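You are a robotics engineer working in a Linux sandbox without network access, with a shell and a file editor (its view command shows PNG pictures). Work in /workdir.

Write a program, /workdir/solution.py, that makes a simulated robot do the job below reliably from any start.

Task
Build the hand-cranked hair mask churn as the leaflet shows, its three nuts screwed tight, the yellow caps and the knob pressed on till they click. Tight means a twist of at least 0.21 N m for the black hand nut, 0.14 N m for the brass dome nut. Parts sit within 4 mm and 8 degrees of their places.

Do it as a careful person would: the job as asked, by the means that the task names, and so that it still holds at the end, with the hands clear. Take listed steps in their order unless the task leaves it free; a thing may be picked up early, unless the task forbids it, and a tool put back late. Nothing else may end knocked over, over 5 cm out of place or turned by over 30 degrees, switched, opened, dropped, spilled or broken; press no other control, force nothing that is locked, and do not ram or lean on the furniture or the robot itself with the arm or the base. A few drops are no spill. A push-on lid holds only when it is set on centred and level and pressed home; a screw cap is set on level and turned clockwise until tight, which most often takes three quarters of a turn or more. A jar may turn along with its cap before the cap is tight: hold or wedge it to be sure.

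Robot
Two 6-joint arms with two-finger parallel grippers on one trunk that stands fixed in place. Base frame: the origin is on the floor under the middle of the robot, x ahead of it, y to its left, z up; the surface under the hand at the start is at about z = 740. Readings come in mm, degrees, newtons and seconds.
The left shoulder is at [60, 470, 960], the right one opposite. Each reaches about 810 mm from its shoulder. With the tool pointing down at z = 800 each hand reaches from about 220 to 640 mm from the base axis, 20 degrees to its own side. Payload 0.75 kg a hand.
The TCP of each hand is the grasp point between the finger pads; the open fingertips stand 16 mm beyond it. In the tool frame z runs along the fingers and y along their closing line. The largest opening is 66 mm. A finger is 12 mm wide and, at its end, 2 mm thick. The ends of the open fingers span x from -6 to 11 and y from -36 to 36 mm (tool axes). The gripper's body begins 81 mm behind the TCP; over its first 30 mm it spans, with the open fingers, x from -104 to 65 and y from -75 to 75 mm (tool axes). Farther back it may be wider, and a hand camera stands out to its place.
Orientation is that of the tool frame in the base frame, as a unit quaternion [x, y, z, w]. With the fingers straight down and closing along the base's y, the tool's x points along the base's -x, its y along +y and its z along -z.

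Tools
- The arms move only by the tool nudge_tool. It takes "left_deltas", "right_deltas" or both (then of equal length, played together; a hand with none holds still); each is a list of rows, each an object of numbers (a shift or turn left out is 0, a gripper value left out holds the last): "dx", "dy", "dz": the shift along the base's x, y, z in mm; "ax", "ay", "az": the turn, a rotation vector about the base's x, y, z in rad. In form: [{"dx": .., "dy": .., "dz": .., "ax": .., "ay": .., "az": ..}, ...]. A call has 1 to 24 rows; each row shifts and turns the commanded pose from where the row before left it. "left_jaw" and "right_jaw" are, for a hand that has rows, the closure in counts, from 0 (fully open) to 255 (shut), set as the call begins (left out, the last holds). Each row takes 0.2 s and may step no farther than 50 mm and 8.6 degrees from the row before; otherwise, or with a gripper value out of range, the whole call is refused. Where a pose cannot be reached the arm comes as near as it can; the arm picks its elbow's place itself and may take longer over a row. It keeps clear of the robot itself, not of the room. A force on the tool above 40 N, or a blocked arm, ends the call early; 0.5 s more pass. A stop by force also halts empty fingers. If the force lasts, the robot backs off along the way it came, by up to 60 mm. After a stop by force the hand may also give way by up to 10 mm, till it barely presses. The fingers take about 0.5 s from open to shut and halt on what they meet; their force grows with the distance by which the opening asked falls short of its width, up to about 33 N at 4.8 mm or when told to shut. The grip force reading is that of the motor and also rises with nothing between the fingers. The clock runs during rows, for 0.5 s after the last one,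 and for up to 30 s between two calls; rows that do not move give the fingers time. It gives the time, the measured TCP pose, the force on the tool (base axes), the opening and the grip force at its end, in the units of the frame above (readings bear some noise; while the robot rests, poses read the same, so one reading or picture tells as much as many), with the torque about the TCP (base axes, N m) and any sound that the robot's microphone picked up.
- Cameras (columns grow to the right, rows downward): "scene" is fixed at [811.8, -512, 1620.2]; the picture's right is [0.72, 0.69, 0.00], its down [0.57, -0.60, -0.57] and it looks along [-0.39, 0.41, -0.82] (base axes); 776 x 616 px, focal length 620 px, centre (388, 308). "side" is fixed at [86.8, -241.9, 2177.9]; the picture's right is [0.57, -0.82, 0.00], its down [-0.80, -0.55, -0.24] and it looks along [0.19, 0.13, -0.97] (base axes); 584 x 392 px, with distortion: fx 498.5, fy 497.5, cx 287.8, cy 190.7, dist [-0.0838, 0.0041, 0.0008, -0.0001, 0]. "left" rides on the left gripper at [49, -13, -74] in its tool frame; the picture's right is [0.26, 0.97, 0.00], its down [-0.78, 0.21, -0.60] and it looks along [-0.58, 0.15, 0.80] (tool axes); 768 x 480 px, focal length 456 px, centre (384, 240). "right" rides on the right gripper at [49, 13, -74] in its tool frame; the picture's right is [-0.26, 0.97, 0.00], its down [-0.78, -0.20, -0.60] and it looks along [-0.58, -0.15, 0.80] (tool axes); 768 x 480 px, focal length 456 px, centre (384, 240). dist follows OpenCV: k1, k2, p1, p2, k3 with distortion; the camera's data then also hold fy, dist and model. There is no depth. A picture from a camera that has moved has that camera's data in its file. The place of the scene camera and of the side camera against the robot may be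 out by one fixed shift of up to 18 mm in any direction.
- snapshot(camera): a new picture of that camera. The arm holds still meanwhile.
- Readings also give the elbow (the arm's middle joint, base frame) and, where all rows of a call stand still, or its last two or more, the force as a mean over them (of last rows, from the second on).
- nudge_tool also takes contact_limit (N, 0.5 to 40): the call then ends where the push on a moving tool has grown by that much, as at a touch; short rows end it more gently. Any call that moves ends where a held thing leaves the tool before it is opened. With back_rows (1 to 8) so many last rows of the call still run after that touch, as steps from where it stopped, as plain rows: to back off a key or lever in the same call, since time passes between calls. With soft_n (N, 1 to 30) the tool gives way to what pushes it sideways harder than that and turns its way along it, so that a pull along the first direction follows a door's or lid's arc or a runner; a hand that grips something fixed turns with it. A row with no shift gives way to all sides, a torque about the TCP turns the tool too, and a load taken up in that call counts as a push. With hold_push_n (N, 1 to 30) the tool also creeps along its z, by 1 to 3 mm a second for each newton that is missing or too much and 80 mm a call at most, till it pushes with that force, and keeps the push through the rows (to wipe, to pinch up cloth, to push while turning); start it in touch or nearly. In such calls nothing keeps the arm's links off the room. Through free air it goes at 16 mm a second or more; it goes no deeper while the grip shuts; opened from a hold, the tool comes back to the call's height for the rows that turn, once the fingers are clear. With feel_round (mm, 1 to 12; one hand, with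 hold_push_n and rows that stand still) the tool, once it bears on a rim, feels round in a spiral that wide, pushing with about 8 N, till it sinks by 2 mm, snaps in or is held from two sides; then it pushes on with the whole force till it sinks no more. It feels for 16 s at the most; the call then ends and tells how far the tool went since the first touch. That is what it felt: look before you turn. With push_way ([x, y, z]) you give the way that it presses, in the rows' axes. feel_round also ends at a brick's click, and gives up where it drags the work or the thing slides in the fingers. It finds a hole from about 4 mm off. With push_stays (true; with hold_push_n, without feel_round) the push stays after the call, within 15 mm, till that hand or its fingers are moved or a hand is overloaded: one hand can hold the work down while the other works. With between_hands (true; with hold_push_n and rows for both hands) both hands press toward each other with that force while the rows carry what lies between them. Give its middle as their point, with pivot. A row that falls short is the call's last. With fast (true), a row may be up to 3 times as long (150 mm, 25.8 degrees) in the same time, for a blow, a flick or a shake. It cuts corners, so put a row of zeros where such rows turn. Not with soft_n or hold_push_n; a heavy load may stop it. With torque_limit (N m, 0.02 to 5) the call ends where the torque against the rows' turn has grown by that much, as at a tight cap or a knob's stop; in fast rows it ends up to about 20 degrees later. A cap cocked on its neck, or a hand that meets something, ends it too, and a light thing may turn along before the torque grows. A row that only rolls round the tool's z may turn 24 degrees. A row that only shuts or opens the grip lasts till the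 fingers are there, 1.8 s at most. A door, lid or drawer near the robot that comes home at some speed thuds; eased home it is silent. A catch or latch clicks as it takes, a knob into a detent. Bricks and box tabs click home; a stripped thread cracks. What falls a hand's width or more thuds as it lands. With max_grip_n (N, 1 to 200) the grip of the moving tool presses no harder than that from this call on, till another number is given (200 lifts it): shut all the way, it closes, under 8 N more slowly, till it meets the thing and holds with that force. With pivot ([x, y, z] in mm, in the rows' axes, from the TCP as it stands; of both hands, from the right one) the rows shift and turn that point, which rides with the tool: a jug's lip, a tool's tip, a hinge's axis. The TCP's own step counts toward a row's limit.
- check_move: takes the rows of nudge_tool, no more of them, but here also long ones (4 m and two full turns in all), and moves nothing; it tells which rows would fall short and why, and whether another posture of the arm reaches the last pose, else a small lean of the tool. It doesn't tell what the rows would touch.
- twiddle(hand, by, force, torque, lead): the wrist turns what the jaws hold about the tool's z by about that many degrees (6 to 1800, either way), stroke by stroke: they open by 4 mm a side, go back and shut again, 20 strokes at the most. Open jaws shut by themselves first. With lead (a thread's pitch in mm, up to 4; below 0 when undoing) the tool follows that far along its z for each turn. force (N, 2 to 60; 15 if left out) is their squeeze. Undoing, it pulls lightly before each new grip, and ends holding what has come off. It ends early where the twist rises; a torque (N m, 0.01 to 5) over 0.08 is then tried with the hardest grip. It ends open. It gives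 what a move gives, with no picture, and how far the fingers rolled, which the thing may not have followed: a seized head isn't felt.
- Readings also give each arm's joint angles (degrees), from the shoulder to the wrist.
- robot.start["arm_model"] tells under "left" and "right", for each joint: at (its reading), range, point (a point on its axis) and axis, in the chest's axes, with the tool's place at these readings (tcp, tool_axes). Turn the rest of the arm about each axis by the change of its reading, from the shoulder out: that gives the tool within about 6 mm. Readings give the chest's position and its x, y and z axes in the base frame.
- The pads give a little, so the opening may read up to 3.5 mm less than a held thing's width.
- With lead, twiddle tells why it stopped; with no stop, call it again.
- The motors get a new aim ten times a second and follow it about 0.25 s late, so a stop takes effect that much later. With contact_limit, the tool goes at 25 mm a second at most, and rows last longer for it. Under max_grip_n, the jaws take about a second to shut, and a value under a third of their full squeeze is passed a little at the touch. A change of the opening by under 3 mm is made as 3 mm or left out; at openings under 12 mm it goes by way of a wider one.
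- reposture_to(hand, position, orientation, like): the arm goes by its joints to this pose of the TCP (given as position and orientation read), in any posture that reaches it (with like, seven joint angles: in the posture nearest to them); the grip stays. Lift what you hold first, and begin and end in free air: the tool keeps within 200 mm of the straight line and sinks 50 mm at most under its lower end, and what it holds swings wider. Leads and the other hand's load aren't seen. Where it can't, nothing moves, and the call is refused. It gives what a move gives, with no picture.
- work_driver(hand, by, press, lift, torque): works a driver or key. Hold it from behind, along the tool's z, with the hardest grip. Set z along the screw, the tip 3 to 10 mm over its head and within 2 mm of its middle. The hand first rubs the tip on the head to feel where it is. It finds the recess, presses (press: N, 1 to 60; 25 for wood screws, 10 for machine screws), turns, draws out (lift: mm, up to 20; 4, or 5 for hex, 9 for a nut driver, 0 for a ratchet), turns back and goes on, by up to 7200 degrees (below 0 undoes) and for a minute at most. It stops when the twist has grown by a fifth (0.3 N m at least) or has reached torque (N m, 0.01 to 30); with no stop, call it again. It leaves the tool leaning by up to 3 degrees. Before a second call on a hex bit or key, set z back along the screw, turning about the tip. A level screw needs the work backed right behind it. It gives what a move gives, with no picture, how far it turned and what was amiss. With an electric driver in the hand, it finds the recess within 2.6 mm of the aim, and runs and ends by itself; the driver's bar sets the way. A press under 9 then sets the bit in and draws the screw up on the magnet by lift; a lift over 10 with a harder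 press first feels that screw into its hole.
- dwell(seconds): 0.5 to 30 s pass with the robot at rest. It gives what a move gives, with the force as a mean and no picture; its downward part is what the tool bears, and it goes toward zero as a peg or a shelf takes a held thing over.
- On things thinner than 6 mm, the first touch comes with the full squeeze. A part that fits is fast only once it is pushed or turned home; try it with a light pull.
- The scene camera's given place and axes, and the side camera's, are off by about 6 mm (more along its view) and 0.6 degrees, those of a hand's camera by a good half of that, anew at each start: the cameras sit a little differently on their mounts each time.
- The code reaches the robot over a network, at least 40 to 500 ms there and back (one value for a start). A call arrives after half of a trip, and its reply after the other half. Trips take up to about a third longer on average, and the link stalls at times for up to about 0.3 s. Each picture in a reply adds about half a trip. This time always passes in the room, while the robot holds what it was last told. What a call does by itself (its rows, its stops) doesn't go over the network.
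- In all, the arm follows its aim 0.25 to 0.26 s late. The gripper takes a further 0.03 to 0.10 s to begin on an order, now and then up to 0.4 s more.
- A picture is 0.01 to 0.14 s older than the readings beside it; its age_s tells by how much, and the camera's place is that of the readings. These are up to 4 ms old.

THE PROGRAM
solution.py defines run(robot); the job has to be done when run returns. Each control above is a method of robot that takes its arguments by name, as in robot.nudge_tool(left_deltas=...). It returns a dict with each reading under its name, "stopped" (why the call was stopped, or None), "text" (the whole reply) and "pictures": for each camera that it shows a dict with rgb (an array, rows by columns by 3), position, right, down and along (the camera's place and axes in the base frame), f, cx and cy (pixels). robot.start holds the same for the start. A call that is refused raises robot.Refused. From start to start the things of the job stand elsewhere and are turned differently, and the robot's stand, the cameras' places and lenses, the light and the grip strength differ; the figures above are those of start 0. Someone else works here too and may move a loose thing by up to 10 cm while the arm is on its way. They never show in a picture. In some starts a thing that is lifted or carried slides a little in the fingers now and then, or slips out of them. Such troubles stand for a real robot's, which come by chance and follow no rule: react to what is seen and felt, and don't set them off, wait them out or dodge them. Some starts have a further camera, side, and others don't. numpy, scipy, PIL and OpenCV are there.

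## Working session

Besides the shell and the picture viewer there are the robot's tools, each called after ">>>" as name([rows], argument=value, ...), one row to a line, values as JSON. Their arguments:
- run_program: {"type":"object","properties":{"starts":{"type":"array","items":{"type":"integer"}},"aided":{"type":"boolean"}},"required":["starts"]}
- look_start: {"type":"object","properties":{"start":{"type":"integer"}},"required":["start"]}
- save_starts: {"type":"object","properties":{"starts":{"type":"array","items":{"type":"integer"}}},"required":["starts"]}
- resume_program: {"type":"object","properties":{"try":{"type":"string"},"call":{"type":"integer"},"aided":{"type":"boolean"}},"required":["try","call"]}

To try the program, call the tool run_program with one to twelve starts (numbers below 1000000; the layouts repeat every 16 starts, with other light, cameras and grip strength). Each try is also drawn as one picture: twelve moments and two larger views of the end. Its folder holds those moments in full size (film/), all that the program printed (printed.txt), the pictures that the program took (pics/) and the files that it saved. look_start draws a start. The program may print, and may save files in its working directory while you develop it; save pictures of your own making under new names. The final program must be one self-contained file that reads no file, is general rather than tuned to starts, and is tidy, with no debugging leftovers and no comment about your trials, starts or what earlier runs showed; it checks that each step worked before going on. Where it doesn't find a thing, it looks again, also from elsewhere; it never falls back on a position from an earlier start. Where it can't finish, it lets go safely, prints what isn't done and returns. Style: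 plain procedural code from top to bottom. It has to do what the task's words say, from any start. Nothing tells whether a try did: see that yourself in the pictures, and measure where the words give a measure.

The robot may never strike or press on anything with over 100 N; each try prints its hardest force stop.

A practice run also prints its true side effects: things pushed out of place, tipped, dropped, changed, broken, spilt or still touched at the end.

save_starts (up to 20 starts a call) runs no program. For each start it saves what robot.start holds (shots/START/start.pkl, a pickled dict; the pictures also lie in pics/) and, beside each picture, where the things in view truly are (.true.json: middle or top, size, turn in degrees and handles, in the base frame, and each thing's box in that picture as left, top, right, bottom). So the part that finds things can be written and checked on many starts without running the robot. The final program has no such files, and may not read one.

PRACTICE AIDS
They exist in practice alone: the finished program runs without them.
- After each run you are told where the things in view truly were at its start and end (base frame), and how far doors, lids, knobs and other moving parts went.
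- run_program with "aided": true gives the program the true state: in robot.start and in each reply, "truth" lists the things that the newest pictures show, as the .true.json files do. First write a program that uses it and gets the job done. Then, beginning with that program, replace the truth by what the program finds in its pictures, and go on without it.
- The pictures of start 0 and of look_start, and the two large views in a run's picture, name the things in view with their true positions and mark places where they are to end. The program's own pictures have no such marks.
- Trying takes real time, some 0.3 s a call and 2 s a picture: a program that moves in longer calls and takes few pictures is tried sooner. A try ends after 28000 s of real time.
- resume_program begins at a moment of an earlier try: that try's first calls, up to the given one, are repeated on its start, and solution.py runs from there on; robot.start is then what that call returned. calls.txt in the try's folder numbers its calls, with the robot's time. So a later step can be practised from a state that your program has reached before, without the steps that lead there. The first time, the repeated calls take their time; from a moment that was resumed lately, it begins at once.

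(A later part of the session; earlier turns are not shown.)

```bash
cd /workdir; cat src/s6*.py
```

```text
# ---------------------------------------------------------------- finding the parts

# A colour is log(red / green), log(green / blue) and log(brightness / the picture's median), each with its spread.
COLOURS = dict(mat=((0, .23, 0), (.06, .07, .6)), green=((-.29, .33, -.3), (.1, .09, .6)), blue=((-.3, -.27, -.3), (.16, .17, .7)),
               red=((1.15, .26, -.7), (.35, .2, .8)), yellow=((.31, 1.4, -.2), (.1, .3, .6)), brass=((.35, 1.2, -.5), (.12, .35, .7)),
               brown=((.55, .6, -.6), (.13, .17, .6)), black=((.05, .15, -1.1), (.09, .15, .35)),
               white=((.09, .17, .4), (.04, .05, .3)), cream=((.11, .23, 0), (.04, .08, .6)), steel=((.07, .22, 0), (.1, .12, .8)))
CELL = 4.
GRID = np.stack(np.meshgrid(np.arange(200, 760, CELL), np.arange(-700, 640, CELL), indexing='ij'), -1)


def coloured(view, colour):
    """How well each pixel has a colour; steel has to show edges that cross as well."""
    if colour not in view:
        logs = np.log(view['image'] + 6)
        grey = logs.mean(2)
        tint = np.dstack([logs[..., :2] - logs[..., 1:] - arms[view['hand']]['cast'], grey - np.median(grey[view['free']])])
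        mean, spread = np.float32(COLOURS[colour])
        likeness = np.exp(-.5 * (((tint - mean) / spread) ** 2).sum(2))
        if colour == 'steel':
            corners = cv2.cornerMinEigenVal(cv2.GaussianBlur(grey, (0, 0), 1), 13)
            likeness = np.minimum(2.5 * cv2.GaussianBlur(likeness, (0, 0), 3), 1) * corners / (corners + 6e-4)
        view[colour] = np.float16(likeness)
    return np.float32(view[colour])


def measure_cast(hand, views):
    """Finds a camera's colour cast from the mat."""
    logs = np.log(np.vstack([view['image'][view['free']][::50] for view in views]) + 6)
    tints, cast = logs[:, :2] - logs[:, 1:] - COLOURS['mat'][0][:2], np.zeros(2)
    for width in (.1, .07, .05, .04):
        cast = np.median(tints[norm(tints - cast) < width], 0)
    arms[hand]['cast'] = np.float32(cast)


def floor(points):
    """The height of the mat or the table under some points."""
    if 'mat' not in things:
        return np.full(np.shape(points)[:-1], MAT)
    mat = things['mat']
    inside = np.abs((points[..., :2] - mat['T'][:2, 3]) @ mat['T'][:2, :2]) < mat['skin'][:, :2].max(0) - .7
    return np.where(inside.all(-1), MAT, TABLE)


def on_table(points):
    """Which points lie on the part of the table that is round the mat and in front of the leaflet."""
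    x, y = np.moveaxis(points[..., :2] - things['mat']['T'][:2, 3], -1, 0)
    return (x > -210) & (x < np.where(np.abs(y) < 290, 180, 230)) & (y > -600) & (y < 520)


def settled(part, R, xy):
    """A part with its middle over xy, turned by R and lowered onto what lies beneath."""
    T = pose(R, np.r_[xy[:2], 0] - R @ part['middle'])
    skin = apply(T, part['skin'])
    lift = (floor(skin) - skin[:, 2]).max() + {'bridge': 8, 'mat': -8}.get(part['name'], 0)
    return dict(part, T=shifted(T, UP * lift))


def attitudes(part):
    """The ways in which a part can rest on level ground."""
    found = []
    for tilt in part['rests']:
        period = 360 / part['teeth'] if 'teeth' in part else part['period'] if tilt in (0, 180) else 360
        count = int(period * DEG * min(part['size'], 150) / 5) + 1
        found += [rot_z(k * period * DEG / count) @ rot_y(tilt * DEG) @ rot_z(45 * DEG * (tilt == 90)) for k in range(count)]
    return found


def slopes(part, xy):
    """The tilts that the mat's edge may give a part near xy."""
    found = [np.eye(3)]
    if 'mat' in things and part['size'] < 60:
        mat = things['mat']
        local = (xy - mat['T'][:2, 3]) @ mat['T'][:2, :2]
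        beyond = np.abs(local) - mat['skin'][:, :2].max(0)
        axis = np.argmax(beyond)
        if abs(beyond[axis]) < part['size']:
            along = np.cross(UP, mat['T'][:3, axis] * np.sign(local[axis]))
            found += [turn(along * share * min(8 / part['size'], .6)) for share in (.6, 1.1)]
    return found


def uncovered(view, parts):
    """The pixels of a view that neither the fingers nor some parts cover."""
    free = np.uint8(view['free'])
    for part in parts:
        for s in part['solids']:
            if 'outline' in s and part['name'] != 'mat':
                rim = s['outline'].get('corners', s['outline']['p'][::3])
                points = apply(part['T'], np.vstack([np.c_[rim, np.full(len(rim), z)] for z in (s['z0'], s['z1'])]))
                if ((points - view['T'][:3, 3]) @ view['T'][:3, 2]).min() > 10:
                    hull = cv2.convexHull(np.int32(project(view, points)))
                    cv2.polylines(cv2.fillConvexPoly(free, hull, 0), [hull], True, 0, 11)
    return free


def top_view(views, colour, height, others):
    """How well the views agree on a colour at each cell of the grid, at a height above the floor."""
    points = np.dstack([GRID, floor(GRID) + height])
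    total, weights = 0, .05
    for view in views:
        uv = np.float32(project(view, points))
        weight = (300 / norm(points - view['T'][:3, 3])) ** 4 * cv2.remap(uncovered(view, others), uv, None, cv2.INTER_NEAREST)
        total = total + weight * cv2.remap(cv2.blur(coloured(view, colour), (5, 5)), uv, None, cv2.INTER_LINEAR)
        weights = weights + weight
    return np.float32(total / weights)


def stencil(part, R):
    """A filter that answers where a part's footprint stands out from its surroundings."""
    corners = (part['skin'] - part['middle']) @ R.T
    half = int(norm(corners[:, :2]).max() / CELL) + 4
    inside = np.zeros((2 * half + 1,) * 2, np.float32)
    cv2.fillConvexPoly(inside, cv2.convexHull(np.int32(np.round(corners[:, 1::-1] / CELL + half))), 1)
    around = cv2.dilate(inside, np.ones((7, 7))) - inside
    return inside / inside.sum() - .7 * around / around.sum()


def candidates(views, part, others, count, allowed):
    """The likeliest places of a kind of part, each with the attitudes that suit it."""
    height = {'mat': 0, 'base': 16, 'bridge': 16, 'big gear': 12, 'bar': 11, 'paddle': 20, 'crank': 8, 'pot': 10}.get(part['name'], part['height'] * .6)
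    evidence = top_view(views, part['colour'], height, others)
    ways = attitudes(part)
    scores = np.array([cv2.filter2D(evidence, -1, stencil(part, R), borderType=cv2.BORDER_CONSTANT) for R in ways])
    best = scores.max(0) * allowed
    found = []
    while len(found) < count and best.max() > max(.02, .2 * scores.max()):
        i, j = np.unravel_index(best.argmax(), best.shape)
        near = scores[:, max(i - 2, 0):i + 3, max(j - 2, 0):j + 3].max((1, 2))
        margin = .97 if part['size'] > 100 else .6
        found.append((GRID[i, j], [R for R, score in zip(ways, near) if score >= margin * best[i, j]]))
        best[norm(GRID - GRID[i, j]) < max(20, .7 * part['size'])] = 0
    return found


def glide(views, part, others, reach):
    """Shifts a part over the table, by up to reach, to where its outline lies best on edges; gives it with that score."""
    steps = np.arange(-reach, reach + .1, 1.5)
    shifts = np.stack(np.meshgrid(steps, steps, [0.]), -1).reshape(-1, 3)
    total, count = 0, 20
    for view in views:
        line = outline(view, part, others)
        pick = slice(None, None, len(line['uv']) // 120 + 1)
        k = np.round(np.arctan2(line['n'][pick, 1], line['n'][pick, 0]) * 8 / np.pi).astype(int) % 8
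        uv = line['uv'][pick, None] + project(view, middle(part) + shifts) - project(view, middle(part))
        uv = np.clip(uv + .5, 0, np.array(view['free'].shape[::-1]) - 1).astype(int)
        total, count = total + edge_maps(view)[k[:, None], uv[..., 1], uv[..., 0]].sum(0, float), count + len(k)
    return total.max() / count, dict(part, T=shifted(part['T'], shifts[total.argmax()]))


def best_views(views, point, count):
    def rank(view):
        return norm(point - view['T'][:3, 3]) / (.01 + in_picture(view, project(view, point + 15 * np.r_[np.eye(3), -np.eye(3)])).mean() ** 3)
    return [view for view in sorted(views, key=rank)[:count] if in_picture(view, project(view, point[None]))[0]]


def colour_share(views, part, others):
    """How much of a part's outline has the part's colour on its inside."""
    values = [0.]
    for view in views:
        line = outline(view, part, others)
        pick = line['contour'] & ~np.array([s['steel'] for s in part['solids']])[line['solid']]
        uv = (line['uv'] - 2.5 * line['n'] + .5)[pick].astype(int)
        values += list(coloured(view, part['colour'])[uv[:, 1], uv[:, 0]])
    return np.mean(values)


def refined(views, part, others, spread, reaches=(4, 3, 2, 1.5, 1.2)):
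    motion, share, _, _ = fit(views, [part], middle(part), spread, others, reaches=reaches)
    return dict(moved(part, motion), share=share)


def best_tooth(views, part, others):
    """A gear turned by whole teeth so that its square fits the views best."""
    turns = np.arange(0, part['period'], 360 / part['teeth']) * DEG
    fits = [refined(views, dict(part, T=part['T'] @ at(0, 0, 0, a)), others, [1, 1, .3, .01, .01, .03], (1.2,)) for a in turns]
    return max(fits, key=lambda guess: guess['share'])


def hollowness(view, part, others):
    """How clearly a view shows the dark mouth of a hole in the underside of a part; below 0 where it shows a plain face."""
    wall, eye = part['solids'][0], view['T'][:3, 3]
    facing = unit(part['T'][:3, 3] - eye) @ part['T'][:3, 2]
    if facing < .3:
        return 0
    ring, inner = np.c_[circle(1)['p'], np.zeros(24)], wall['holes'][0]['r']
    T = refined([view], part, others, [1.5, 1.5, 1, .01, .01, .01], (3, 2, 1.5))['T']
    points = apply(T, np.vstack([ring * inner * .45, ring * (inner + wall['outline']['r']) / 2]))
    uv = project(view, points)
    if not in_picture(view, uv).all() or any(hidden(o['solids'], *(apply(inverse(o['T']), p) for p in (points, eye))).any() for o in others):
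        return 0
    grey = np.log(view['image'][uv[:, 1].astype(int), uv[:, 0].astype(int)].mean(1) + 6)
    return facing * np.clip(np.median(grey[24:]) - np.median(grey[:24]) - .14, -.14, .4)


def turned_over(part):
    return dict(part, T=part['T'] @ twist(np.array([0, 0, 0, np.pi, 0, 0]), part['middle']))


def wrong_way_round(views, part, others):
    """How much the views speak for a cap-like part having its hole at the other end."""
    if part['name'] not in ('cap', 'knob', 'dome nut'):
        return 0
    return sum(hollowness(view, turned_over(part), others) - hollowness(view, part, others) for view in views)


def identify(views, part, xy, ways, others):
    """The pose near xy in which a kind of part fits the views best."""
    many = best_views(views, np.r_[xy, MAT + 10], 8)
    views = many[:6 if part['size'] > 100 else 4]
    if not views:
        return dict(part, score=0)
    tilts = slopes(part, xy)
    guesses = sorted((glide(views[:3], settled(part, tilt @ R, xy), others, {'pot': 36, 'base': 15, 'bridge': 15, 'paddle': 15}.get(part['name'], 9)) for R in ways for tilt in tilts),
                     key=lambda guess: -guess[0])
    give = .12 if len(tilts) > 1 else .01
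    spread = [4, 4, .3 + 10 * give, give, give, .1]
    fits = [refined(views, settled(guess, guess['T'][:3, :3], middle(guess)), others, spread) for _, guess in guesses[:4]]
    best = max(fits, key=lambda guess: guess['share'])
    if 'teeth' in part:
        best = best_tooth(views, best, others)
    score = best['share'] * min(1, colour_share(views, best, others) / .3)
    if score > .4 and wrong_way_round(many, best, others) > 0:
        best = refined(views, turned_over(best), others, spread)
    return dict(best, score=score)


def find(views, part, others, count=1, within=True):
    """Up to count parts of a kind that the views show apart from the others, the best first."""
    allowed = within & on_table(GRID)
    for other in others:
        if other['name'] != 'mat':
            corners = cv2.convexHull(np.int32((apply(other['T'], other['skin'])[:, 1::-1] - GRID[0, 0, ::-1]) / CELL + .5))
            allowed = allowed & (cv2.fillConvexPoly(np.zeros(allowed.shape, np.uint8), corners, 1) == 0)
    tries = count + (4 if part['colour'] == 'steel' else 2 if part['size'] < 100 else 1)
    fits = [identify(views, part, xy, ways, others) for xy, ways in candidates(views, part, others, tries, allowed)]
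    found = []
    for guess in sorted(fits, key=lambda guess: -guess['score']):
        if guess['score'] > .1 and all(norm(middle(guess) - middle(other)) > 18 for other in found):
            found.append(guess)
    return found


def find_mat(views):
    """Finds the mat, and with it a first calibration of both arms."""
    places = candidates(views, KINDS['mat'], [], 1, True)
    if not places:
        raise Trouble('the mat is nowhere to be seen')
    xy, ways = places[0]
    mat = settled(KINDS['mat'], ways[len(ways) // 2], xy)
    masks = [cv2.morphologyEx(cv2.blur(coloured(view, 'mat'), (3, 3)), cv2.MORPH_CLOSE, np.ones((41, 41))) for view in views]
    calibrate([dict(view, image=cv2.merge([100 + 100 * mask] * 3)) for view, mask in zip(views, masks)], [mat],
              (50, 40, 30, 25, 20, 16, 12, 9, 7, 5))
    for view in views:
        aim_view(view)
    calibrate(views, [mat], (5, 4, 3))
    return mat


def find_all(views, names):
    """Enters the parts of some kinds in things, the clearest first."""
    for least in (.55, .4):
        wanted = [KINDS[name] for name in names if len(of_kind(name)) < KINDS[name]['count']]
        fits = [guess for part in wanted for guess in find(views, part, list(things.values()), part['count'] - len(of_kind(part['name'])))]
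        for guess in sorted(fits, key=lambda guess: -guess['score']):
            count = len(of_kind(guess['name']))
            if guess['score'] > least and count < guess['count'] and all(norm(middle(guess) - middle(p)) > 18 or p['size'] > 100 for p in things.values()):
                things[guess['name'] + ' 2' * count] = guess


def of_kind(name):
    return [part for part in things.values() if part['name'] == name]
```

```bash
cd /workdir; cat src/s7*.py
```

```text
# ---------------------------------------------------------------- planning

def block(low, high, step=11.):
    axes = [np.linspace(a, b, int((b - a) / step) + 2) for a, b in zip(low, high)]
    points = np.stack(np.meshgrid(*axes), -1).reshape(-1, 3)
    return points[((points == low) | (points == high)).any(1)]


def wireframe(corners, step):
    return np.vstack([np.linspace(a, b, int(norm(b - a) / step) + 2) for i, a in enumerate(corners) for b in corners[:i]])


def thinned(points, cell):
    return points[np.unique(np.round(points / cell), axis=0, return_index=True)[1]]


BODY = thinned(np.vstack([block([-24, -75, -115], [24, 75, -81]), block([-35, -35, -240], [35, 35, -81]),
                          block([-104, -28, -135], [-30, 28, -84]), block([24, -25, -98], [66, 25, -70])]), 8)
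CLAW = np.vstack([FINGER, thinned(wireframe(FINGER, 2), 4), thinned(wireframe(KNUCKLE, 4), 8)])
MAP_CORNER, MAP_CELL = np.array([0., -800.]), 2.
MAP = np.stack(np.meshgrid(np.arange(450), np.arange(800), indexing='ij'), -1) * MAP_CELL + MAP_CORNER
# The ribs and pegs of the mat, on which parts are laid out.
HOLDERS = kind('holders', 'mat', [solid(box(8, 58, u, 103), 0, 8) for u in (-90, 90)] +
               [solid(circle(4, u, v), 0, 30) for u, v in ((200, 28), (275, 28), (350, 48), (350, 113))])
# The front edge (x, z) of the shelf that carries the arms, and the balls round the hand (centre, radius) that have to clear it.
SHELF, GUARDS = (144, 834), np.array([[0, 38, -55, 81], [0, -38, -55, 81], [-144, 0, -110, 35], [0, 0, -118, 108]])
REACH = 588.
TILTS = np.r_[-170:-50:10, -50:90:5, 90:181:10]
PARK = {hand: pose(DOWN, [290, 400 * side, 1040]) for hand, side in SIDE.items()}
# Where a kind is gripped: x, y, height of the fingertips, how far they reach past its axis, width, step of the closing direction.
HOLDS = {'base': [(x, 0, z, 6, 8, 15) for x in (105, -105) for z in (40, 70, 95, 110.5)],
         'pot': [(0, y, 42, 10, 3, 15) for y in (52.5, -52.5)],
         'bar': [(x, 0, 22, 9, 6, 15) for x in (20, -20)],
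         'paddle': [(0, 0, 62, 8, 12, 15)],
         'sleeve': [(0, 0, 58, 10, 20, 15)],
         'bridge': [(x, 0, -2, 6, 50, 180) for x in (-5, -15, 5, 15)],
         'nut': [(0, 0, z, 5, 29, 15) for z in (4, 6)],
         'collar': [(0, 0, z, 3, 24, 15) for z in (1, 3)],
         'bush': [(0, 0, z, 3, 28, 15) for z in (7, 9)],
         'gear': [(0, 0, z, 4, 47, 36) for z in (2, 4)],
         'cap': [(0, 0, z, 5, 18, 15) for z in (2, 4)],
         'big gear': [(0, 0, 16, 8, 24, 15)],
         'crank': [(0, 0, z, 4, 32, 15) for z in (1, 3)],
         'knob': [(0, 0, 12, 6, 22, 15)],
         'dome nut': [(0, 0, z, 6, 24, 15) for z in (3, 6)]}
failed_grips = []


def grasps(name, tilts):
    """The tool's poses in a part's frame at which it can be gripped, and a cost for each. A tilt above 0 lowers the camera."""
    found, costs = [], []
    for x, y, low, past, _, step in HOLDS[name]:
        yaws = np.arange(0, 360, step) + 90 * (name == 'gear')
        tilt, yaw = (a.ravel() * DEG for a in np.meshgrid(tilts, yaws))
        R = rot_y(-tilt) @ DOWN
        rise, tall = past * np.abs(np.cos(tilt)) + 5 * np.abs(np.sin(tilt)), KINDS[name]['height']
        centre = np.outer(np.where((np.abs(tilt) > 100 * DEG) & (tall < 20), tall - rise - 1.5, low + rise), UP) + [0, y, 0]
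        found.append(pose(rot_z(yaw), [x, 0, 0]) @ pose(R, centre - R @ [3 * ('nut' not in name), 0, 15.5 - past]))
        costs.append(np.abs(tilt / DEG - 12) / 30 + .5 * (low > HOLDS[name][0][2]) + np.abs(x - HOLDS[name][0][0]) / 30 * (name == 'bridge'))
    return np.vstack(found), np.concatenate(costs)


def opening(name):
    return min(max(HOLDS[name][0][4] + 12, 18), 59)


def cells(points):
    index = np.round((points[..., :2] - MAP_CORNER) / MAP_CELL).astype(int)
    return np.clip(index[..., 0], 0, MAP.shape[0] - 1), np.clip(index[..., 1], 0, MAP.shape[1] - 1)


def heights(parts):
    """A map of the heights of the table, the leaflet, the wall and some parts."""
    if 'mat' not in things:
        return np.full(MAP.shape[:2], MAT + 122, np.float32)
    x, y = np.moveaxis(MAP - things['mat']['T'][:2, 3], -1, 0)
    H = np.where((x > 260) | (x < -230), TABLE + 50, floor(MAP))
    H = np.where((x > 195) & (np.abs(y) < 270), TABLE + 30 + 1.3 * (x - 195), H)
    H = np.float32(np.where(y < -622, 2000, np.where(MAP[..., 0] < SHELF[0] + 30, SHELF[1] + 30, H)))
    shapes = []
    for part in (*parts, dict(HOLDERS, T=things['mat']['T'])):
        for s in part['solids'] * (part['name'] != 'mat'):
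            rim = s['rod'] if 'rod' in s else [np.r_[p, z] for p in s['outline']['p'][::2] for z in (s['z0'], s['z1'])]
            points = apply(part['T'], np.array(rim))
            shapes.append((points[:, 2].max(), points, 'rod' in s or any(hole.get('r', 0) > 30 for hole in s['holes'])))
    drawn = np.zeros_like(H)
    for top, points, hollow in sorted(shapes, key=lambda shape: shape[0]):
        hull = cv2.convexHull(np.int32((points[:, 1::-1] - MAP_CORNER[::-1]) / MAP_CELL * 16))
        if hollow:
            cv2.polylines(drawn, [hull], True, top, 1, shift=4)
        else:
            cv2.fillConvexPoly(drawn, hull, top, shift=4)
    return np.maximum(H, drawn)


def grown(H, margin):
    size = 2 * round(margin / MAP_CELL) + 1
    return cv2.dilate(H, cv2.getStructuringElement(cv2.MORPH_ELLIPSE, (size, size)))


def headroom(H, T, points):
    """For each pose, how far the lowest of some points that ride with it lies above a map of heights."""
    W = apply(T, points)
    return (W[..., 2] - H[cells(W)]).min(-1)


def strain(hand, T, reach=REACH):
    """How awkward tool poses are for an arm; infinite where it cannot take them."""
    q = joints_for(hand, T) / DEG
    wrist = norm(apply(inverse(arms[hand]['stand']) @ T, [0, 0, -HAND]) - SHOULDER[hand])
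    clear = (norm(np.maximum(apply(T, GUARDS[:, :3])[..., ::2] - SHELF, 0)) > GUARDS[:, 3]).all(-1)
    able = (clear & (wrist < reach) & (wrist > 230) & (q[..., 1] < 67) & (q[..., 2] < 160) & (np.abs(q[..., 3]) < 115) &
            (q[..., 4] > 14) & (q[..., 4] < 118) & (np.abs(q[..., 5]) < 162) & (T[..., 2, 2] < -.05))
    cost = ((np.maximum(wrist - 535, 0) / 35) ** 2 + (q[..., 3] / 70) ** 2 + (q[..., 5] / 110) ** 2 +
            (np.maximum(45 - q[..., 4], 0) / 20) ** 2)
    return np.where(able, cost, np.inf)


def grip_costs(hand, T, part, others, rise):
    """What it costs to grip a part among others with the tool at each of the poses T, and to go up from there by rise."""
    _, first, same = np.unique(np.round(T.reshape(-1, 16) @ np.sqrt(np.arange(16)), 5), return_index=True, return_inverse=True)
    T = T[first]
    cost = np.maximum(strain(hand, T), strain(hand, shifted(T, UP * rise), REACH + 8) - 1.5)
    for failed in failed_grips:
        cost += 3 * (norm(T[:, :3, 3] - failed[:3, 3]) < 25) * ((T[:, :3, :3] * failed[:3, :3]).sum((1, 2)) > 2.7)
    able = np.flatnonzero(np.isfinite(cost))
    fingers = np.vstack(finger_corners(CLAW, opening(part['name'])))
    around, every = heights(others), heights([*others, part])
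    for H, points, least, penalty in ((grown(every, 2), fingers, 0, np.inf), (grown(every, 8), BODY, 5, np.inf),
                                      (grown(around, 5), fingers, -.1, 1.), (grown(around, 16), BODY, 14, .7)):
        for batch in np.array_split(able, len(able) // 400 + 1):
            cost[batch] += np.where(headroom(H, T[batch], points) < least, penalty, 0)
        able = able[np.isfinite(cost[able])]
    return cost[same]


def apart(key):
    return [part for name, part in things.items() if name != key]


def turned(T, period):
    """The poses that look like T for a part with this period."""
    return T @ pose(rot_z(np.arange(0, 360, period or 15) * DEG), np.zeros(3))


def plan_grip(key, start, goals, rise, tilts=TILTS):
    """The cost, hand and grasp that best take a part from its pose start to one of some goals, and that goal."""
    part, best = things[key], (np.inf,)
    G, own = grasps(part['name'], tilts)
    for hand in SIDE:
        cost = own + grip_costs(hand, start @ G, dict(part, T=start), apart(key), 50)
        able = np.flatnonzero(np.isfinite(cost))
        if len(able):
            T = (goals[:, None] @ G[able]).reshape(-1, 4, 4)
            total = cost[able] + 1.5 * grip_costs(hand, T, dict(part, T=goals[0]), apart(key), rise).reshape(len(goals), -1)
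            i, j = np.unravel_index(total.argmin(), total.shape)
            best = min(best, (total[i, j], hand, G[able[j]], goals[i]), key=lambda plan: plan[0])
    return best


def outer_points(hand, width=0):
    """Points on the outside of a hand, opened at least to a width, and of what it holds, in the tool's frame."""
    arm = arms[hand]
    points = [BODY, *finger_corners(CLAW[::3], max(arm['width'], width))]
    if arm['held']:
        points.append(apply(arm['grip'], thinned(np.vstack([things[arm['held']]['skin'] * [1, k, 1] for k in (1, .6, .2)]), 4)))
    return np.vstack(points)


def ways(hand, start, end):
    """The ways between two poses, the shortest first: how far they rise at either end, and the poses that they pass between."""
    found = []
    for up, down in np.ndindex(7, 7):
        ends = [shifted(start, UP * up * 25), shifted(end, UP * down * 25)]
        top = max(T[2, 3] for T in ends)
        near = [shifted(T, 120 * unit((SHOULDER[hand] - T[:3, 3]) * [1, 1, 0]) + UP * (top - T[2, 3])) for T in ends]
        able = np.isfinite(strain(hand, np.array(ends + near), REACH + 9)) | [up == 0, down == 0, False, False]
        found += [(up + down + cost, up, down, [ends[0], *detour, ends[1]]) for cost, detour, usable in (
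            (0, [], True), (4, near[:1], able[2]), (4, near[1:], able[3]), (5, [shifted(PARK[hand], [70, -200 * SIDE[hand], 0])], True),
            (7, near, able[2] and able[3])) if usable and able[0] and able[1]]
    return [way[1:] for way in sorted(found, key=lambda way: way[0])]


def clearest_way(hand, T, points):
    """The shortest way to a pose on which some points of a hand keep well clear of everything, or else the clearest way."""
    tops, choice = heights(apart(arms[hand]['held'])), ways(hand, arms[hand]['T'], T)
    for margin in (14, 6):
        H, best = grown(tops, margin), (0, None)
        for way in choice:
            q = joints_for(hand, np.array(way[2]))
            samples = np.vstack([np.linspace(a, b, int(np.abs(b - a).max() / (2.5 * DEG)) + 2) for a, b in zip(q, q[1:])])
            room = headroom(H, np.array([tool_at(hand, sample) for sample in samples]), points).min()
            if room > 16:
                return way
            best = max(best, (room, way), key=lambda found: found[0])
        if best[1]:
            return best[1]
    raise Trouble(f'the {hand} hand has no clear way')


def travel(hand, T, jaw=None):
    """Takes a hand, with what it holds, to a pose: straight up, across where that clears everything, and straight down."""
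    held = arms[hand]['held']
    up, down, poses = clearest_way(hand, T, outer_points(hand, jaw or 0))
    if up:
        go(hand, poses[0], pace=20)
    path = list(joints_for(hand, np.array(poses[1:]))) + straight(hand, poses[-1], T) * (down > 0)
    follow({hand: path}, pace=24 if held else 36, rest=1, jaw=None if held else jaw)


def park(hand):
    if norm(arms[hand]['T'][:3, 3] - PARK[hand][:3, 3]) > 15:
        travel(hand, PARK[hand])


def other(hand):
    return 'left' if hand == 'right' else 'right'


def sighting(hand, point, yaw, distance, least):
    """The pose, leaning by least degrees or what the reach asks, from which a hand's camera sees a point from about a distance."""
    outwards = unit(np.r_[point[:2] - SHOULDER[hand][:2], 0])
    R = np.array([turn(np.cross(outwards, UP) * tilt * DEG) for tilt in range(least, 60, 5)]) @ rot_z(-SIDE[hand] * yaw * DEG) @ DOWN
    H = grown(heights(list(things.values())), 14)
    for more in (0, 30, 60):
        T = pose(R, point - R @ apply(MOUNT[hand], (distance + more) * unit(np.array([0, -.2, 1]))))
        able = np.flatnonzero((strain(hand, T) < 4) & (headroom(H, T, outer_points(hand, 66)) > 16))
        if len(able):
            return T[able[0]]
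    return None


def vantage(hand, near, point, radius):
    """The pose, close to near and turned like it if it can be, from which a hand's camera best sees what lies round a point."""
    arm, H = arms[hand], grown(heights(apart(arms[hand]['held'])), 14)
    rays = unit(np.array([(u, v, 1) for u in (0, -.2, .2, -.4, .4) for v in (-.1, -.25)]))
    distances = np.repeat(np.arange(110, 260, 20.) + radius, len(rays))
    tipping = np.cross(unit(np.r_[point[:2] - SHOULDER[hand][:2], 0]), UP)
    for yaw, tip in sorted(((yaw, tip) for yaw in range(-90, 91, 30) for tip in range(-30, 31, 15)), key=lambda a: np.hypot(a[0], 1.5 * a[1])):
        R = turn(tipping * tip * DEG) @ rot_z(yaw * DEG) @ near[:3, :3]
        T = pose(R, point - apply(arm['mount'], np.tile(rays, (8, 1)) * distances[:, None]) @ R.T)
        able = np.flatnonzero((headroom(H, T, outer_points(hand, 66 * (not arm['held']))) > 16) & np.isfinite(strain(hand, T)))
        if len(able):
            break
    else:
        raise Trouble(f'the {hand} hand has no place to look from')
    ring = point + np.c_[circle(radius)['p'][::3], np.ones(len(circle(radius)['p'][::3]))]
    view = dict(T=arm['mount'], tool=np.eye(4), f=456, centre=np.array([384, 240]), image=np.zeros((480, 768)))
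    mask_fingers(view, arm['width'] if arm['held'] else 66)
    costs = []
    for i in able:
        shown, eye = in_picture(view, project(view, apply(inverse(T[i]), ring))), apply(T[i], arm['mount'][:3, 3])
        for key, part in things.items():
            back = inverse(T[i] @ arm['grip'] if key == arm['held'] else part['T'])
            if key == arm['held'] or (part.get('seat') is not None and norm(middle(part) - point) < 150):
                shown &= ~hidden(part['solids'], apply(back, ring), apply(back, eye))
        below = in_picture(view, project(view, apply(inverse(T[i]), [[*point[:2], max(point[2] - 50, MAT)]])))[0]
        costs.append(distances[i] + 250 * (1 - shown.mean()) - 70 * below + 3 * (i % len(rays)) + .5 * norm(T[i, :3, 3] - near[:3, 3]))
    return T[able[np.argmin(costs)]]
```

```bash
cd /workdir; cat src/s8*.py
```

```text
# ---------------------------------------------------------------- looking round

# Points to look at, for the left hand and mirrored for the right, each with the tool's yaw in degrees.
SURVEY = ((330, 430, 15), (330, 270, 15), (330, 100, 15), (450, 20, -20), (500, 0, 100), (560, 120, 50), (570, 280, 15),
          (570, 440, 15), (440, 360, -50), (430, 230, 110))


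def views_of(hand, sights, distance, least=0):
    views = []
    for point, yaw in sights:
        T = sighting(hand, point, yaw, distance, least)
        if T is not None:
            travel(hand, T, jaw=66)
            views.append(look(hand))
    return views


def table_sights(hand, yaw_by=0):
    return [(np.array([x, y * SIDE[hand], MAT]), yaw + yaw_by) for x, y, yaw in SURVEY]


def survey():
    """Looks the table over with both hands, calibrates them and finds the parts."""
    views = []
    for hand in SIDE:
        park(hand)
    for hand in SIDE:
        own = views_of(hand, table_sights(hand), 320)
        park(hand)
        measure_mount(hand, own)
        for view in own:
            aim_view(view)
            mask_fingers(view, 66)
        measure_cast(hand, own)
        views += own
    things['mat'] = find_mat(views)
    for names in (('base', 'bridge'), ('pot', 'bar', 'big gear', 'sleeve'), ('knob', 'bush', 'cap', 'dome nut', 'nut', 'gear')):
        find_all(views, names)
        calibrate(views, [part for part in things.values() if lean(part['T']) < DEG], (6, 5, 4, 3, 2, 2, 1.5))
    find_all(views, ('crank', 'paddle', 'collar'))
    for hand, arm in arms.items():
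        arm['T'] = tool_at(hand, arm['q'])
    for key in [name + ' 2' * k for name, part in KINDS.items() for k in range(part['count'])]:
        if key not in things:
            search(key, things['mat']['T'][:3, 3])
    things['base']['seat'] = np.eye(4)


def rounds_of_views(point):
    """Ever more views: first round a point, then of the whole table, then of the whole table from other sides."""
    ring = [(point + [x, y, 0], yaw) for x, y, yaw in ((0, 0, 15), (-70, 0, 60), (0, 70, -30), (70, 0, 40), (0, -70, 0))]
    views = []
    for sights in ([ring, ring], map(table_sights, SIDE), [table_sights(hand, 35) for hand in SIDE]):
        for hand, own in zip(SIDE, sights):
            views += views_of(hand, [sight for sight in own if sight[0][1] * SIDE[hand] > -110], 290)
            park(hand)
        yield views


def search(key, near):
    """Finds a loose part anew; one that was placed on the churn and shows nowhere else is taken to be there still."""
    part = KINDS[key.removesuffix(' 2')]
    for views in rounds_of_views(np.r_[near[:2], MAT]):
        found = find(views, part, apart(key))
        if found and found[0]['score'] > .42:
            things[key] = found[0]
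            return
    if things.get(key, {}).get('placed'):
        things[key]['lost'] = False
        return
    raise Trouble(f'the {key} is nowhere to be seen')


def search_churn():
    """Finds the base anew, with all that is built on it."""
    T, loose = things['base']['T'], [part for key, part in things.items() if key not in built()]
    for views in rounds_of_views(T[:3, 3]):
        for guess in find(views, KINDS['base'], loose, within=norm(GRID - T[:2, 3]) < 150):
            start = at(*guess['T'][:2, 3], MAT, heading(T) + wrap(heading(guess['T']) - heading(T), np.pi)) @ inverse(T)
            motion, share, _, _ = fit(best_views(views, middle(guess), 4), [things[key] for key in built()], T[:3, 3],
                                      [5, 5, .5, .002, .002, .05], loose, start, (12, *CLOSE))
            if share > .4:
                move_churn(motion)
                things['base']['lost'] = False
                return
    raise Trouble('the churn is nowhere to be seen')


# ---------------------------------------------------------------- handling

CLOSE = (9, 7, 5, 3, 2, 1.5)
# How far the parts that are free to move in their seats may have shifted and turned there.
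PLAY = {'bar': [1.5, 1.5, .1, .003, .003, .04], 'paddle': [1, 1, .1, .012, .012, .05], 'gear': [.7, .7, .1, .01, .01, .07],
        'cap': [.7, .7, .1, .01, .01, .01], 'big gear': [.4, .4, .1, .01, .01, .07], 'crank': [.6, .6, .4, .025, .025, .06],
        'knob': [1.5, 1.5, 1, .03, .03, .01]}


def built():
    return [key for key, part in things.items() if part.get('seat') is not None]


def seated(key, seat):
    """The pose of a part in the middle of a seat, turned as it is. The crank's arm weighs it down to one side."""
    place = things['base']['T'] @ seat
    sag = 0 if key != 'crank' else 3 if 'dome nut' in built() else 7
    droop = twist(np.array([0, 0, 0, 0, sag * DEG, 0]), np.array([12, 0, 0]))
    return place @ at(0, 0, 0, heading(inverse(place) @ things[key]['T'])) @ droop


def snap(key):
    things[key]['T'] = seated(key, things[key]['seat'])


def move_churn(motion):
    for key, part in things.items():
        if key in built() or part.get('placed'):
            things[key] = moved(part, motion)


def check_churn(view, again=False):
    """Fits the firm parts of the churn, as one, to a view; again means that a view from close by was fitted just before."""
    T = things['base']['T']
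    if not again:
        move_churn(at(*T[:2, 3], MAT, heading(T)) @ inverse(T))
    firm = [key for key in built() if things[key]['name'] not in PLAY]
    tries = [([.5, .5, .5, .001, .001, .002], CLOSE[2:])] if again else [([1.5, 1.5, 1.2, .003, .003, .007], CLOSE),
                                                                         ([7, 7, 1.2, .003, .003, .04], (30, 22, 16, 12, *CLOSE))]
    for spread, reaches in tries:
        motion, share, count, _ = fit([view], [things[key] for key in firm], view['tool'][:3, 3], spread,
                                      [part for key, part in things.items() if key not in firm], reaches=reaches)
        if count > 25 and share > .42:
            move_churn(motion)
            return True
    return False


def need_churn(view):
    if not check_churn(view):
        things['base']['lost'] = True
        raise Trouble('the churn is not where it was')


def check_part(views, key, spread, lifts=(0,), spins=()):
    """Fits one part to close views, also trying it higher up by lifts and turned by spins; tells whether it is about where it was."""
    part, others = things[key], apart(key)
    guesses = [part] + [glide(views, moved(part, at(0, 0, lift)), others, 2 * spread[0])[1] for lift in lifts]
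    guesses += [dict(part, T=part['T'] @ at(0, 0, 0, spin * DEG)) for spin in spins]
    fits = [refined(views, guess, others, spread, CLOSE) for guess in guesses]
    best = max(fits, key=lambda guess: guess['share'] + .03 * (guess is fits[0]))
    if best['share'] > .35:
        things[key] = best
    return best['share'] > .35


def check_play(view, key):
    """Fits a built part to a view if it is free to move in its seat; the crank may have swung round far."""
    name = things[key]['name']
    if name == 'crank':
        snap(key)
    if name in PLAY:
        check_part([view], key, PLAY[name], spins=range(-36, 37, 6) if name == 'crank' else ())


def check_grip(view):
    """Fits the held part to a view of its hand; it may have slid down between the pads, swung or spun."""
    arm = arms[view['hand']]
    part, own, pads = things[arm['held']], [dict(view, T=arm['mount'])], np.array([3., 0, 10])
    down, axis = -view['tool'][2, :3] * [1, 0, 1], arm['grip'][:3, 2]
    swings, spins = (-.3, -.15, 0, .15, .3), (-.4, -.2, 0, .2, .4) if part['period'] else (0,)
    tries = ((0, .8, [(0, 0, 0)]), (.08, .5, [(slide, 0, 0) for slide in np.arange(1.5, min(25, part['height']), 1.5)]),
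             (.14, .42, [(slide, swing, spin) for slide in (-4, 0, 4, 8) for swing in swings for spin in spins]))
    best = -1, arm['grip']
    for doubt, enough, slips in tries:
        for slide, swing, spin in slips:
            grip = twist(np.r_[slide * down, spin * axis + [0, swing, 0]], pads) @ arm['grip']
            motion, share, _, _ = fit(own, [dict(part, T=grip)], pads, [1.5, .5, 1.2, .01, .02 + .2 * doubt, .03 + .2 * doubt], reaches=CLOSE[1:])
            best = max(best, (share - doubt, motion @ grip), key=lambda guess: guess[0])
        if best[0] > enough:
            break
    motion, share, _, _ = fit(own, [dict(part, T=best[1])], pads, [1, .5, 1, .01, .015, .02], reaches=CLOSE[2:])
    if share > .4:
        arm['grip'] = motion @ best[1]
    part['T'] = view['tool'] @ arm['grip']
    return share > .4


def close_in(hand, T, width):
    """Brings the fingers, opened to a width, down round what is to be gripped with the tool at T."""
    if norm((T - arms[hand]['T'])[:3, 3]) > 12:
        travel(hand, shifted(T, UP * 22), jaw=width)
    line_up(hand, shifted(T, UP * 9), -UP, np.zeros(3), 1.8, 1)
    nudge(hand, UP * (T[2, 3] - arms[hand]['T'][2, 3]), pace=4)


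def pick(key, hand, grasp):
    arm, part = arms[hand], things[key]
    park(other(hand))
    failed_grips.append(part['T'] @ grasp)
    travel(hand, vantage(hand, part['T'] @ grasp, middle(part), part['size']), jaw=66)
    give = .01 + .04 * (lean(part['T']) > DEG)
    view = look(hand)
    part['lost'] = True
    if not check_part([view], key, [3, 3, .7, give, give, .05]):
        raise Trouble(f'the {key} is not where it was')
    if wrong_way_round([view], things[key], apart(key)) > .08:
        things[key] = dict(turned_over(things[key]), lost=False)
        raise Trouble(f'the {key} lies the other way round')
    close_in(hand, things[key]['T'] @ grasp, opening(part['name']))
    set_jaw(hand, 0, max_grip_n=200)
    if abs(arm['width'] + 1 - HOLDS[part['name']][0][4]) > 3.2:
        raise Trouble(f'the {key} is not between the fingers')
    grip = inverse(arm['T']) @ things[key]['T']
    arm.update(held=key, grip=shifted(grip, [0, -apply(grip, grasp[:3, 3])[1], 0]))
    things[key].update(lost=False, home=things[key]['T'])
    failed_grips.pop()
    nudge(hand, UP * 40, pace=8)


def height(hand, goal):
    """How far the held part is above a goal."""
    return (inverse(goal) @ held_pose(hand))[2, 3]


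def fitting_points(part):
    """The points of a part that have to meet their goal."""
    return np.array([(-105, 0, 0), (105, 0, 0)] if part['name'] == 'bridge' else [(0, 0, 0)])


def aside(hand, goal):
    points = fitting_points(things[arms[hand]['held']])
    return norm((apply(inverse(goal) @ held_pose(hand), points) - points)[:, :2]).max()


def lower(hand, goal, level):
    """Lowers the held part to a level above its goal, step by step while it follows; tells whether it got there."""
    start = arms[hand]['T']
    top = aimed = height(hand, goal)
    while (before := height(hand, goal)) > level + 1.5 and aside(hand, goal) < 6:
        aimed = min(aimed - 2.5, max(level, before - 10))
        go(hand, shifted(start, goal[:3, 2] * (aimed - top)), pace=3.5, rest=1, touching=True)
        if height(hand, goal) > max(aimed + 5, before - 1.5):
            break
    return height(hand, goal) < level + 2.5 and aside(hand, goal) < 6


def hover(hand, goal, level):
    """Lines the held part up at a level above its goal."""
    grip = arms[hand]['grip']
    points = apply(grip, fitting_points(things[arms[hand]['held']]))
    line_up(hand, goal @ at(0, 0, level) @ inverse(grip), -goal[:3, 2], points, .9, 2)


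def let_go(hand):
    """Eases the push off and opens the fingers a little."""
    arm = arms[hand]
    nudge(hand, np.zeros(3))
    for _ in range(5):
        if arm['force'][2] > 6:
            send({hand: [row([0, 0, (arm['force'][2] - 3) / 2.2])]})
    key, arm['held'] = arm['held'], None
    things[key]['T'] = held_pose(hand)
    set_jaw(hand, opening(things[key]['name']))


def free_spots(part, R, hands):
    """The pose, turned by R, in which a part is best set down, handy for some hands and with room round it; none if there is no room."""
    H = heights([other for other in things.values() if other is not part])
    level = (H == floor(MAP)) & on_table(MAP)
    room = np.maximum(*(cv2.distanceTransform(np.uint8(level & (H == z)), cv2.DIST_L2, 3) for z in (MAT, TABLE))) * MAP_CELL
    roomy = room > norm((part['skin'] - part['middle']) @ R[:2].T).max() + 5
    if part['name'] == 'bridge' or not roomy.any():
        return []
    around = cv2.distanceTransform(np.uint8(H <= MAT + 1), cv2.DIST_L2, 3) * MAP_CELL
    remote = np.max([norm(MAP - SHOULDER[hand][:2]) for hand in hands], 0)
    cost = (np.maximum(np.abs(remote - 420), 40) + np.maximum(310 - MAP[..., 0], 0) - 1.5 * np.minimum(around, 45) +
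            .05 * norm(MAP - middle(part)[:2]) + (H == TABLE) * (15 if R[2, 2] > .5 else 150))
    return [settled(part, R, MAP[roomy][cost[roomy].argmin()])['T']]


def set_down(hand, goal):
    """Stands the held part on the table."""
    key = arms[hand]['held']
    travel(hand, shifted(goal, 25 * UP) @ inverse(arms[hand]['grip']))
    check_grip(look(hand))
    hover(hand, goal, 9)
    lower(hand, goal, -1)
    let_go(hand)
    things[key] = settled(things[key], goal[:3, :3], middle(things[key]))


def halts(part, T):
    """The poses in which a part that lies at T may be laid down on its way: upright, or on its side if it is not upright yet."""
    ways = [rot_z(yaw * DEG) for yaw in range(0, part['period'] or 90, 90)]
    if lean(T) > 40 * DEG and 90 in part['rests']:
        ways += [rot_z(yaw * DEG) @ rot_y(90 * DEG) @ rot_z(45 * DEG) for yaw in range(0, 360, 90)]
    return [turned(spot, 360 if part['period'] > 45 else part['period'])
            for hands in (SIDE, ['left' if T[1, 3] > 0 else 'right']) for R in ways for spot in free_spots(part, R, hands)]


def plan_fetch(key, start, goals, rise, tilts, most=2):
    """The cheapest way to take a part from start to one of some goals, with at most so many halts: its cost and its legs."""
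    direct = plan_grip(key, start, goals, rise, tilts)
    best = direct[0], [direct]
    if most and direct[0] > 6:
        firsts = sorted((plan_grip(key, start, halt, 30) for halt in halts(things[key], start)), key=lambda leg: leg[0])
        for further in range(most):
            for first in firsts:
                if first[0] + 4 + 12 * further < best[0]:
                    cost, legs = plan_fetch(key, first[3], goals, rise, tilts, further)
                    best = min(best, (first[0] + 3 + cost, [first, *legs]), key=lambda plan: plan[0])
    return best
```

```bash
cd /workdir; cat src/s9*.py src/sb*.py
```

```text
# ---------------------------------------------------------------- moving the churn within reach

STUD_TOPS, AXLE_TOP = [(-105, 0, 120), (105, 0, 120)], (-45, 0, 171)


def stretch(T, points, hands):
    """For poses of the base, the longest way from the nearest shoulder to the wrist of an upright hand over one of some points."""
    wrists = apply(T, np.array(points) + [0, 0, HAND + 20])
    return np.min([norm(wrists - SHOULDER[hand]) for hand in hands], 0).max(-1)


def between(A, B, share):
    return twist(share * untwist(B @ inverse(A), A[:3, 3]), A[:3, 3]) @ A


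def base_site(points, hands):
    """The pose to which the base can be slid, clear of the loose parts, that brings some of its points best within reach."""
    T = things['base']['T']
    H = grown(heights([part for key, part in things.items() if key not in built()]), 6)
    if 'bridge' not in built():
        H = np.maximum(H, heights([dict(things['bridge'], solids=[solid(box(130, 82), 0, 8)])]))
    blocked = ((H > MAT + 1) | (floor(MAP) < MAT)) & (np.abs((MAP - T[:2, 3]) @ T[:2, :2]) > [127, 67]).any(-1)
    sole = thinned(block([-125, -65, 0], [125, 65, 0], 9), 1)
    askew = wrap(heading(T) - heading(things['mat']['T']), np.pi)
    turns = [0, -askew / 2, -askew, -askew - 10 * DEG, -askew + 10 * DEG]
    moves = np.stack(np.meshgrid(np.arange(-120, 41, 4.), np.arange(-300, 301, 4.), turns), -1).reshape(-1, 3)

    def along(moves, t):
        return pose(rot_z(heading(T) + t * moves[:, 2]), T[:3, 3] + t * moves * [1, 1, 0])

    ends = along(moves, 1)
    far = np.max([np.minimum(*(stretch(ends, [top], [hand]) for top in STUD_TOPS)) for hand in SIDE], 0)
    cost = np.maximum(stretch(ends, points, hands), 562) + .2 * np.maximum(far - 650, 0)
    moves = moves[np.argsort(cost + .03 * norm(moves[:, :2]) + 40 * np.abs(askew + moves[:, 2]))]
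    for batch in np.array_split(moves, len(moves) // 500):
        for t in np.linspace(1, 0, 12, endpoint=False):
            batch = batch[~blocked[cells(apply(along(batch, t), sole))].any(1)]
        if len(batch):
            return along(batch, 1)[0]
    return T


def plan_slide(goal):
    """What it costs to slide the base to a goal, and for each hand the part and the grasp: a stud, or the nut on it."""
    start, total, grips = things['base']['T'], 0, {}
    for hand, side in SIDE.items():
        stud = max(apply(start, STUD_TOPS), key=lambda point: side * point[1])
        key = next((key for key in ('nut', 'nut 2') if key in built() and norm(middle(things[key]) - stud) < 20), 'base')
        G, own = grasps(things[key]['name'], np.arange(-10, 51, 5))
        T = things[key]['T'] @ G
        cost = own + np.where(norm(T[:, :2, 3] - stud[:2]) < 30, 0, np.inf) + grip_costs(hand, T, things[key], apart(key), 40)
        move_churn(goal @ inverse(start))
        cost += grip_costs(hand, things[key]['T'] @ G, things[key], apart(key), 40)
        move_churn(start @ inverse(goal))
        total += cost.min() / 4
        grips[hand] = key, G[cost.argmin()]
    return total, grips


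def carry_base(stages):
    """Lifts the base, which both hands hold, just off the mat, takes it through stages of motions, and sets it down."""
    tools, lag = {hand: arms[hand]['T'] for hand in SIDE}, dict(left=4 * UP, right=4 * UP)
    for motions in stages:
        for _ in range(3):
            aims = {hand: shifted(motions @ tools[hand], 6 * UP) for hand in SIDE}
            through = follow({hand: joints_for(hand, shifted(aims[hand], lag[hand])) for hand in SIDE}, rest=2, touching=True, may_stop=True)
            miss = {hand: (aims[hand][-1] - arms[hand]['T'])[:3, 3] for hand in SIDE}
            if not through or max(map(norm, miss.values())) < 3:
                break
            motions, lag = motions[-1:], {hand: lag[hand] + .7 * miss[hand] for hand in SIDE}
    ends = {hand: shifted(arms[hand]['T'], UP * (tools[hand] - arms[hand]['T'])[2, 3]) for hand in SIDE}
    follow({hand: [joints_for(hand, ends[hand])] for hand in SIDE}, pace=3, rest=1, may_stop=True)
    return tools


def slide_base(goal):
    """Moves the base to a goal with both hands."""
    cost, grips = plan_slide(goal)
    if cost == np.inf:
        raise Trouble('the base cannot be gripped')
    park('right')
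    for hand, (key, grasp) in grips.items():
        T = things[key]['T'] @ grasp
        travel(hand, vantage(hand, T, T[:3, 3], 20), jaw=66)
        need_churn(look(hand))
        close_in(hand, things[key]['T'] @ grasp, opening(things[key]['name']))
    send({hand: [row([0])] for hand in SIDE}, jaw=0, max_grip_n=200)
    if any(abs(arms[hand]['width'] + 1 - HOLDS[things[key]['name']][0][4]) > 3.2 for hand, (key, _) in grips.items()):
        raise Trouble('the base is not between the fingers')
    start = things['base']['T']
    count = int(norm(apply(goal, STUD_TOPS) - apply(start, STUD_TOPS)).max() / 6) + 2
    motions = np.array([between(start, goal, k / count) @ inverse(start) for k in range(count + 1)])
    tools = carry_base([motions[:1], motions[1:]])
    was, now = (np.array([T[:3, 3] * [1, 1, 0] for T in poses]) for poses in (tools.values(), [arms[hand]['T'] for hand in SIDE]))
    angle = np.arctan2(*(now[0] - now[1])[1::-1]) - np.arctan2(*(was[0] - was[1])[1::-1])
    move_churn(twist(np.r_[(now - was).mean(0), UP * angle], was.mean(0)))
    for hand, (key, _) in grips.items():
        set_jaw(hand, opening(things[key]['name']) + 6)
    for hand in SIDE:
        T = arms[hand]['T']
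        travel(hand, vantage(hand, T, T[:3, 3], 20), jaw=66)
        check_churn(look(hand))
# ---------------------------------------------------------------- the job

ATTEMPTS = 6


def persist(action, *arguments):
    """Tries an action again, after putting things right, when it does not work out."""
    for attempt in range(ATTEMPTS):
        try:
            if attempt:
                recover()
            return action(*arguments)
        except Trouble as trouble:
            print(f'Trouble: {trouble}.')
            reason = trouble
    raise reason


def run(robot):
    global link
    link = robot
    start_arms()
    left = list(STEPS)
    try:
        persist(survey)
        persist(centre_base)
        while left:
            persist(install, *left[0])
            del left[0]
    except Trouble as trouble:
        print(f'Giving up, since {trouble}. Not built on: {", ".join(step[0] for step in left)}.')
    for _ in range(3):
        try:
            free_hands()
            break
        except Trouble as trouble:
            print(f'Trouble: {trouble}.')
    if not left:
        print('The churn is built.')
```

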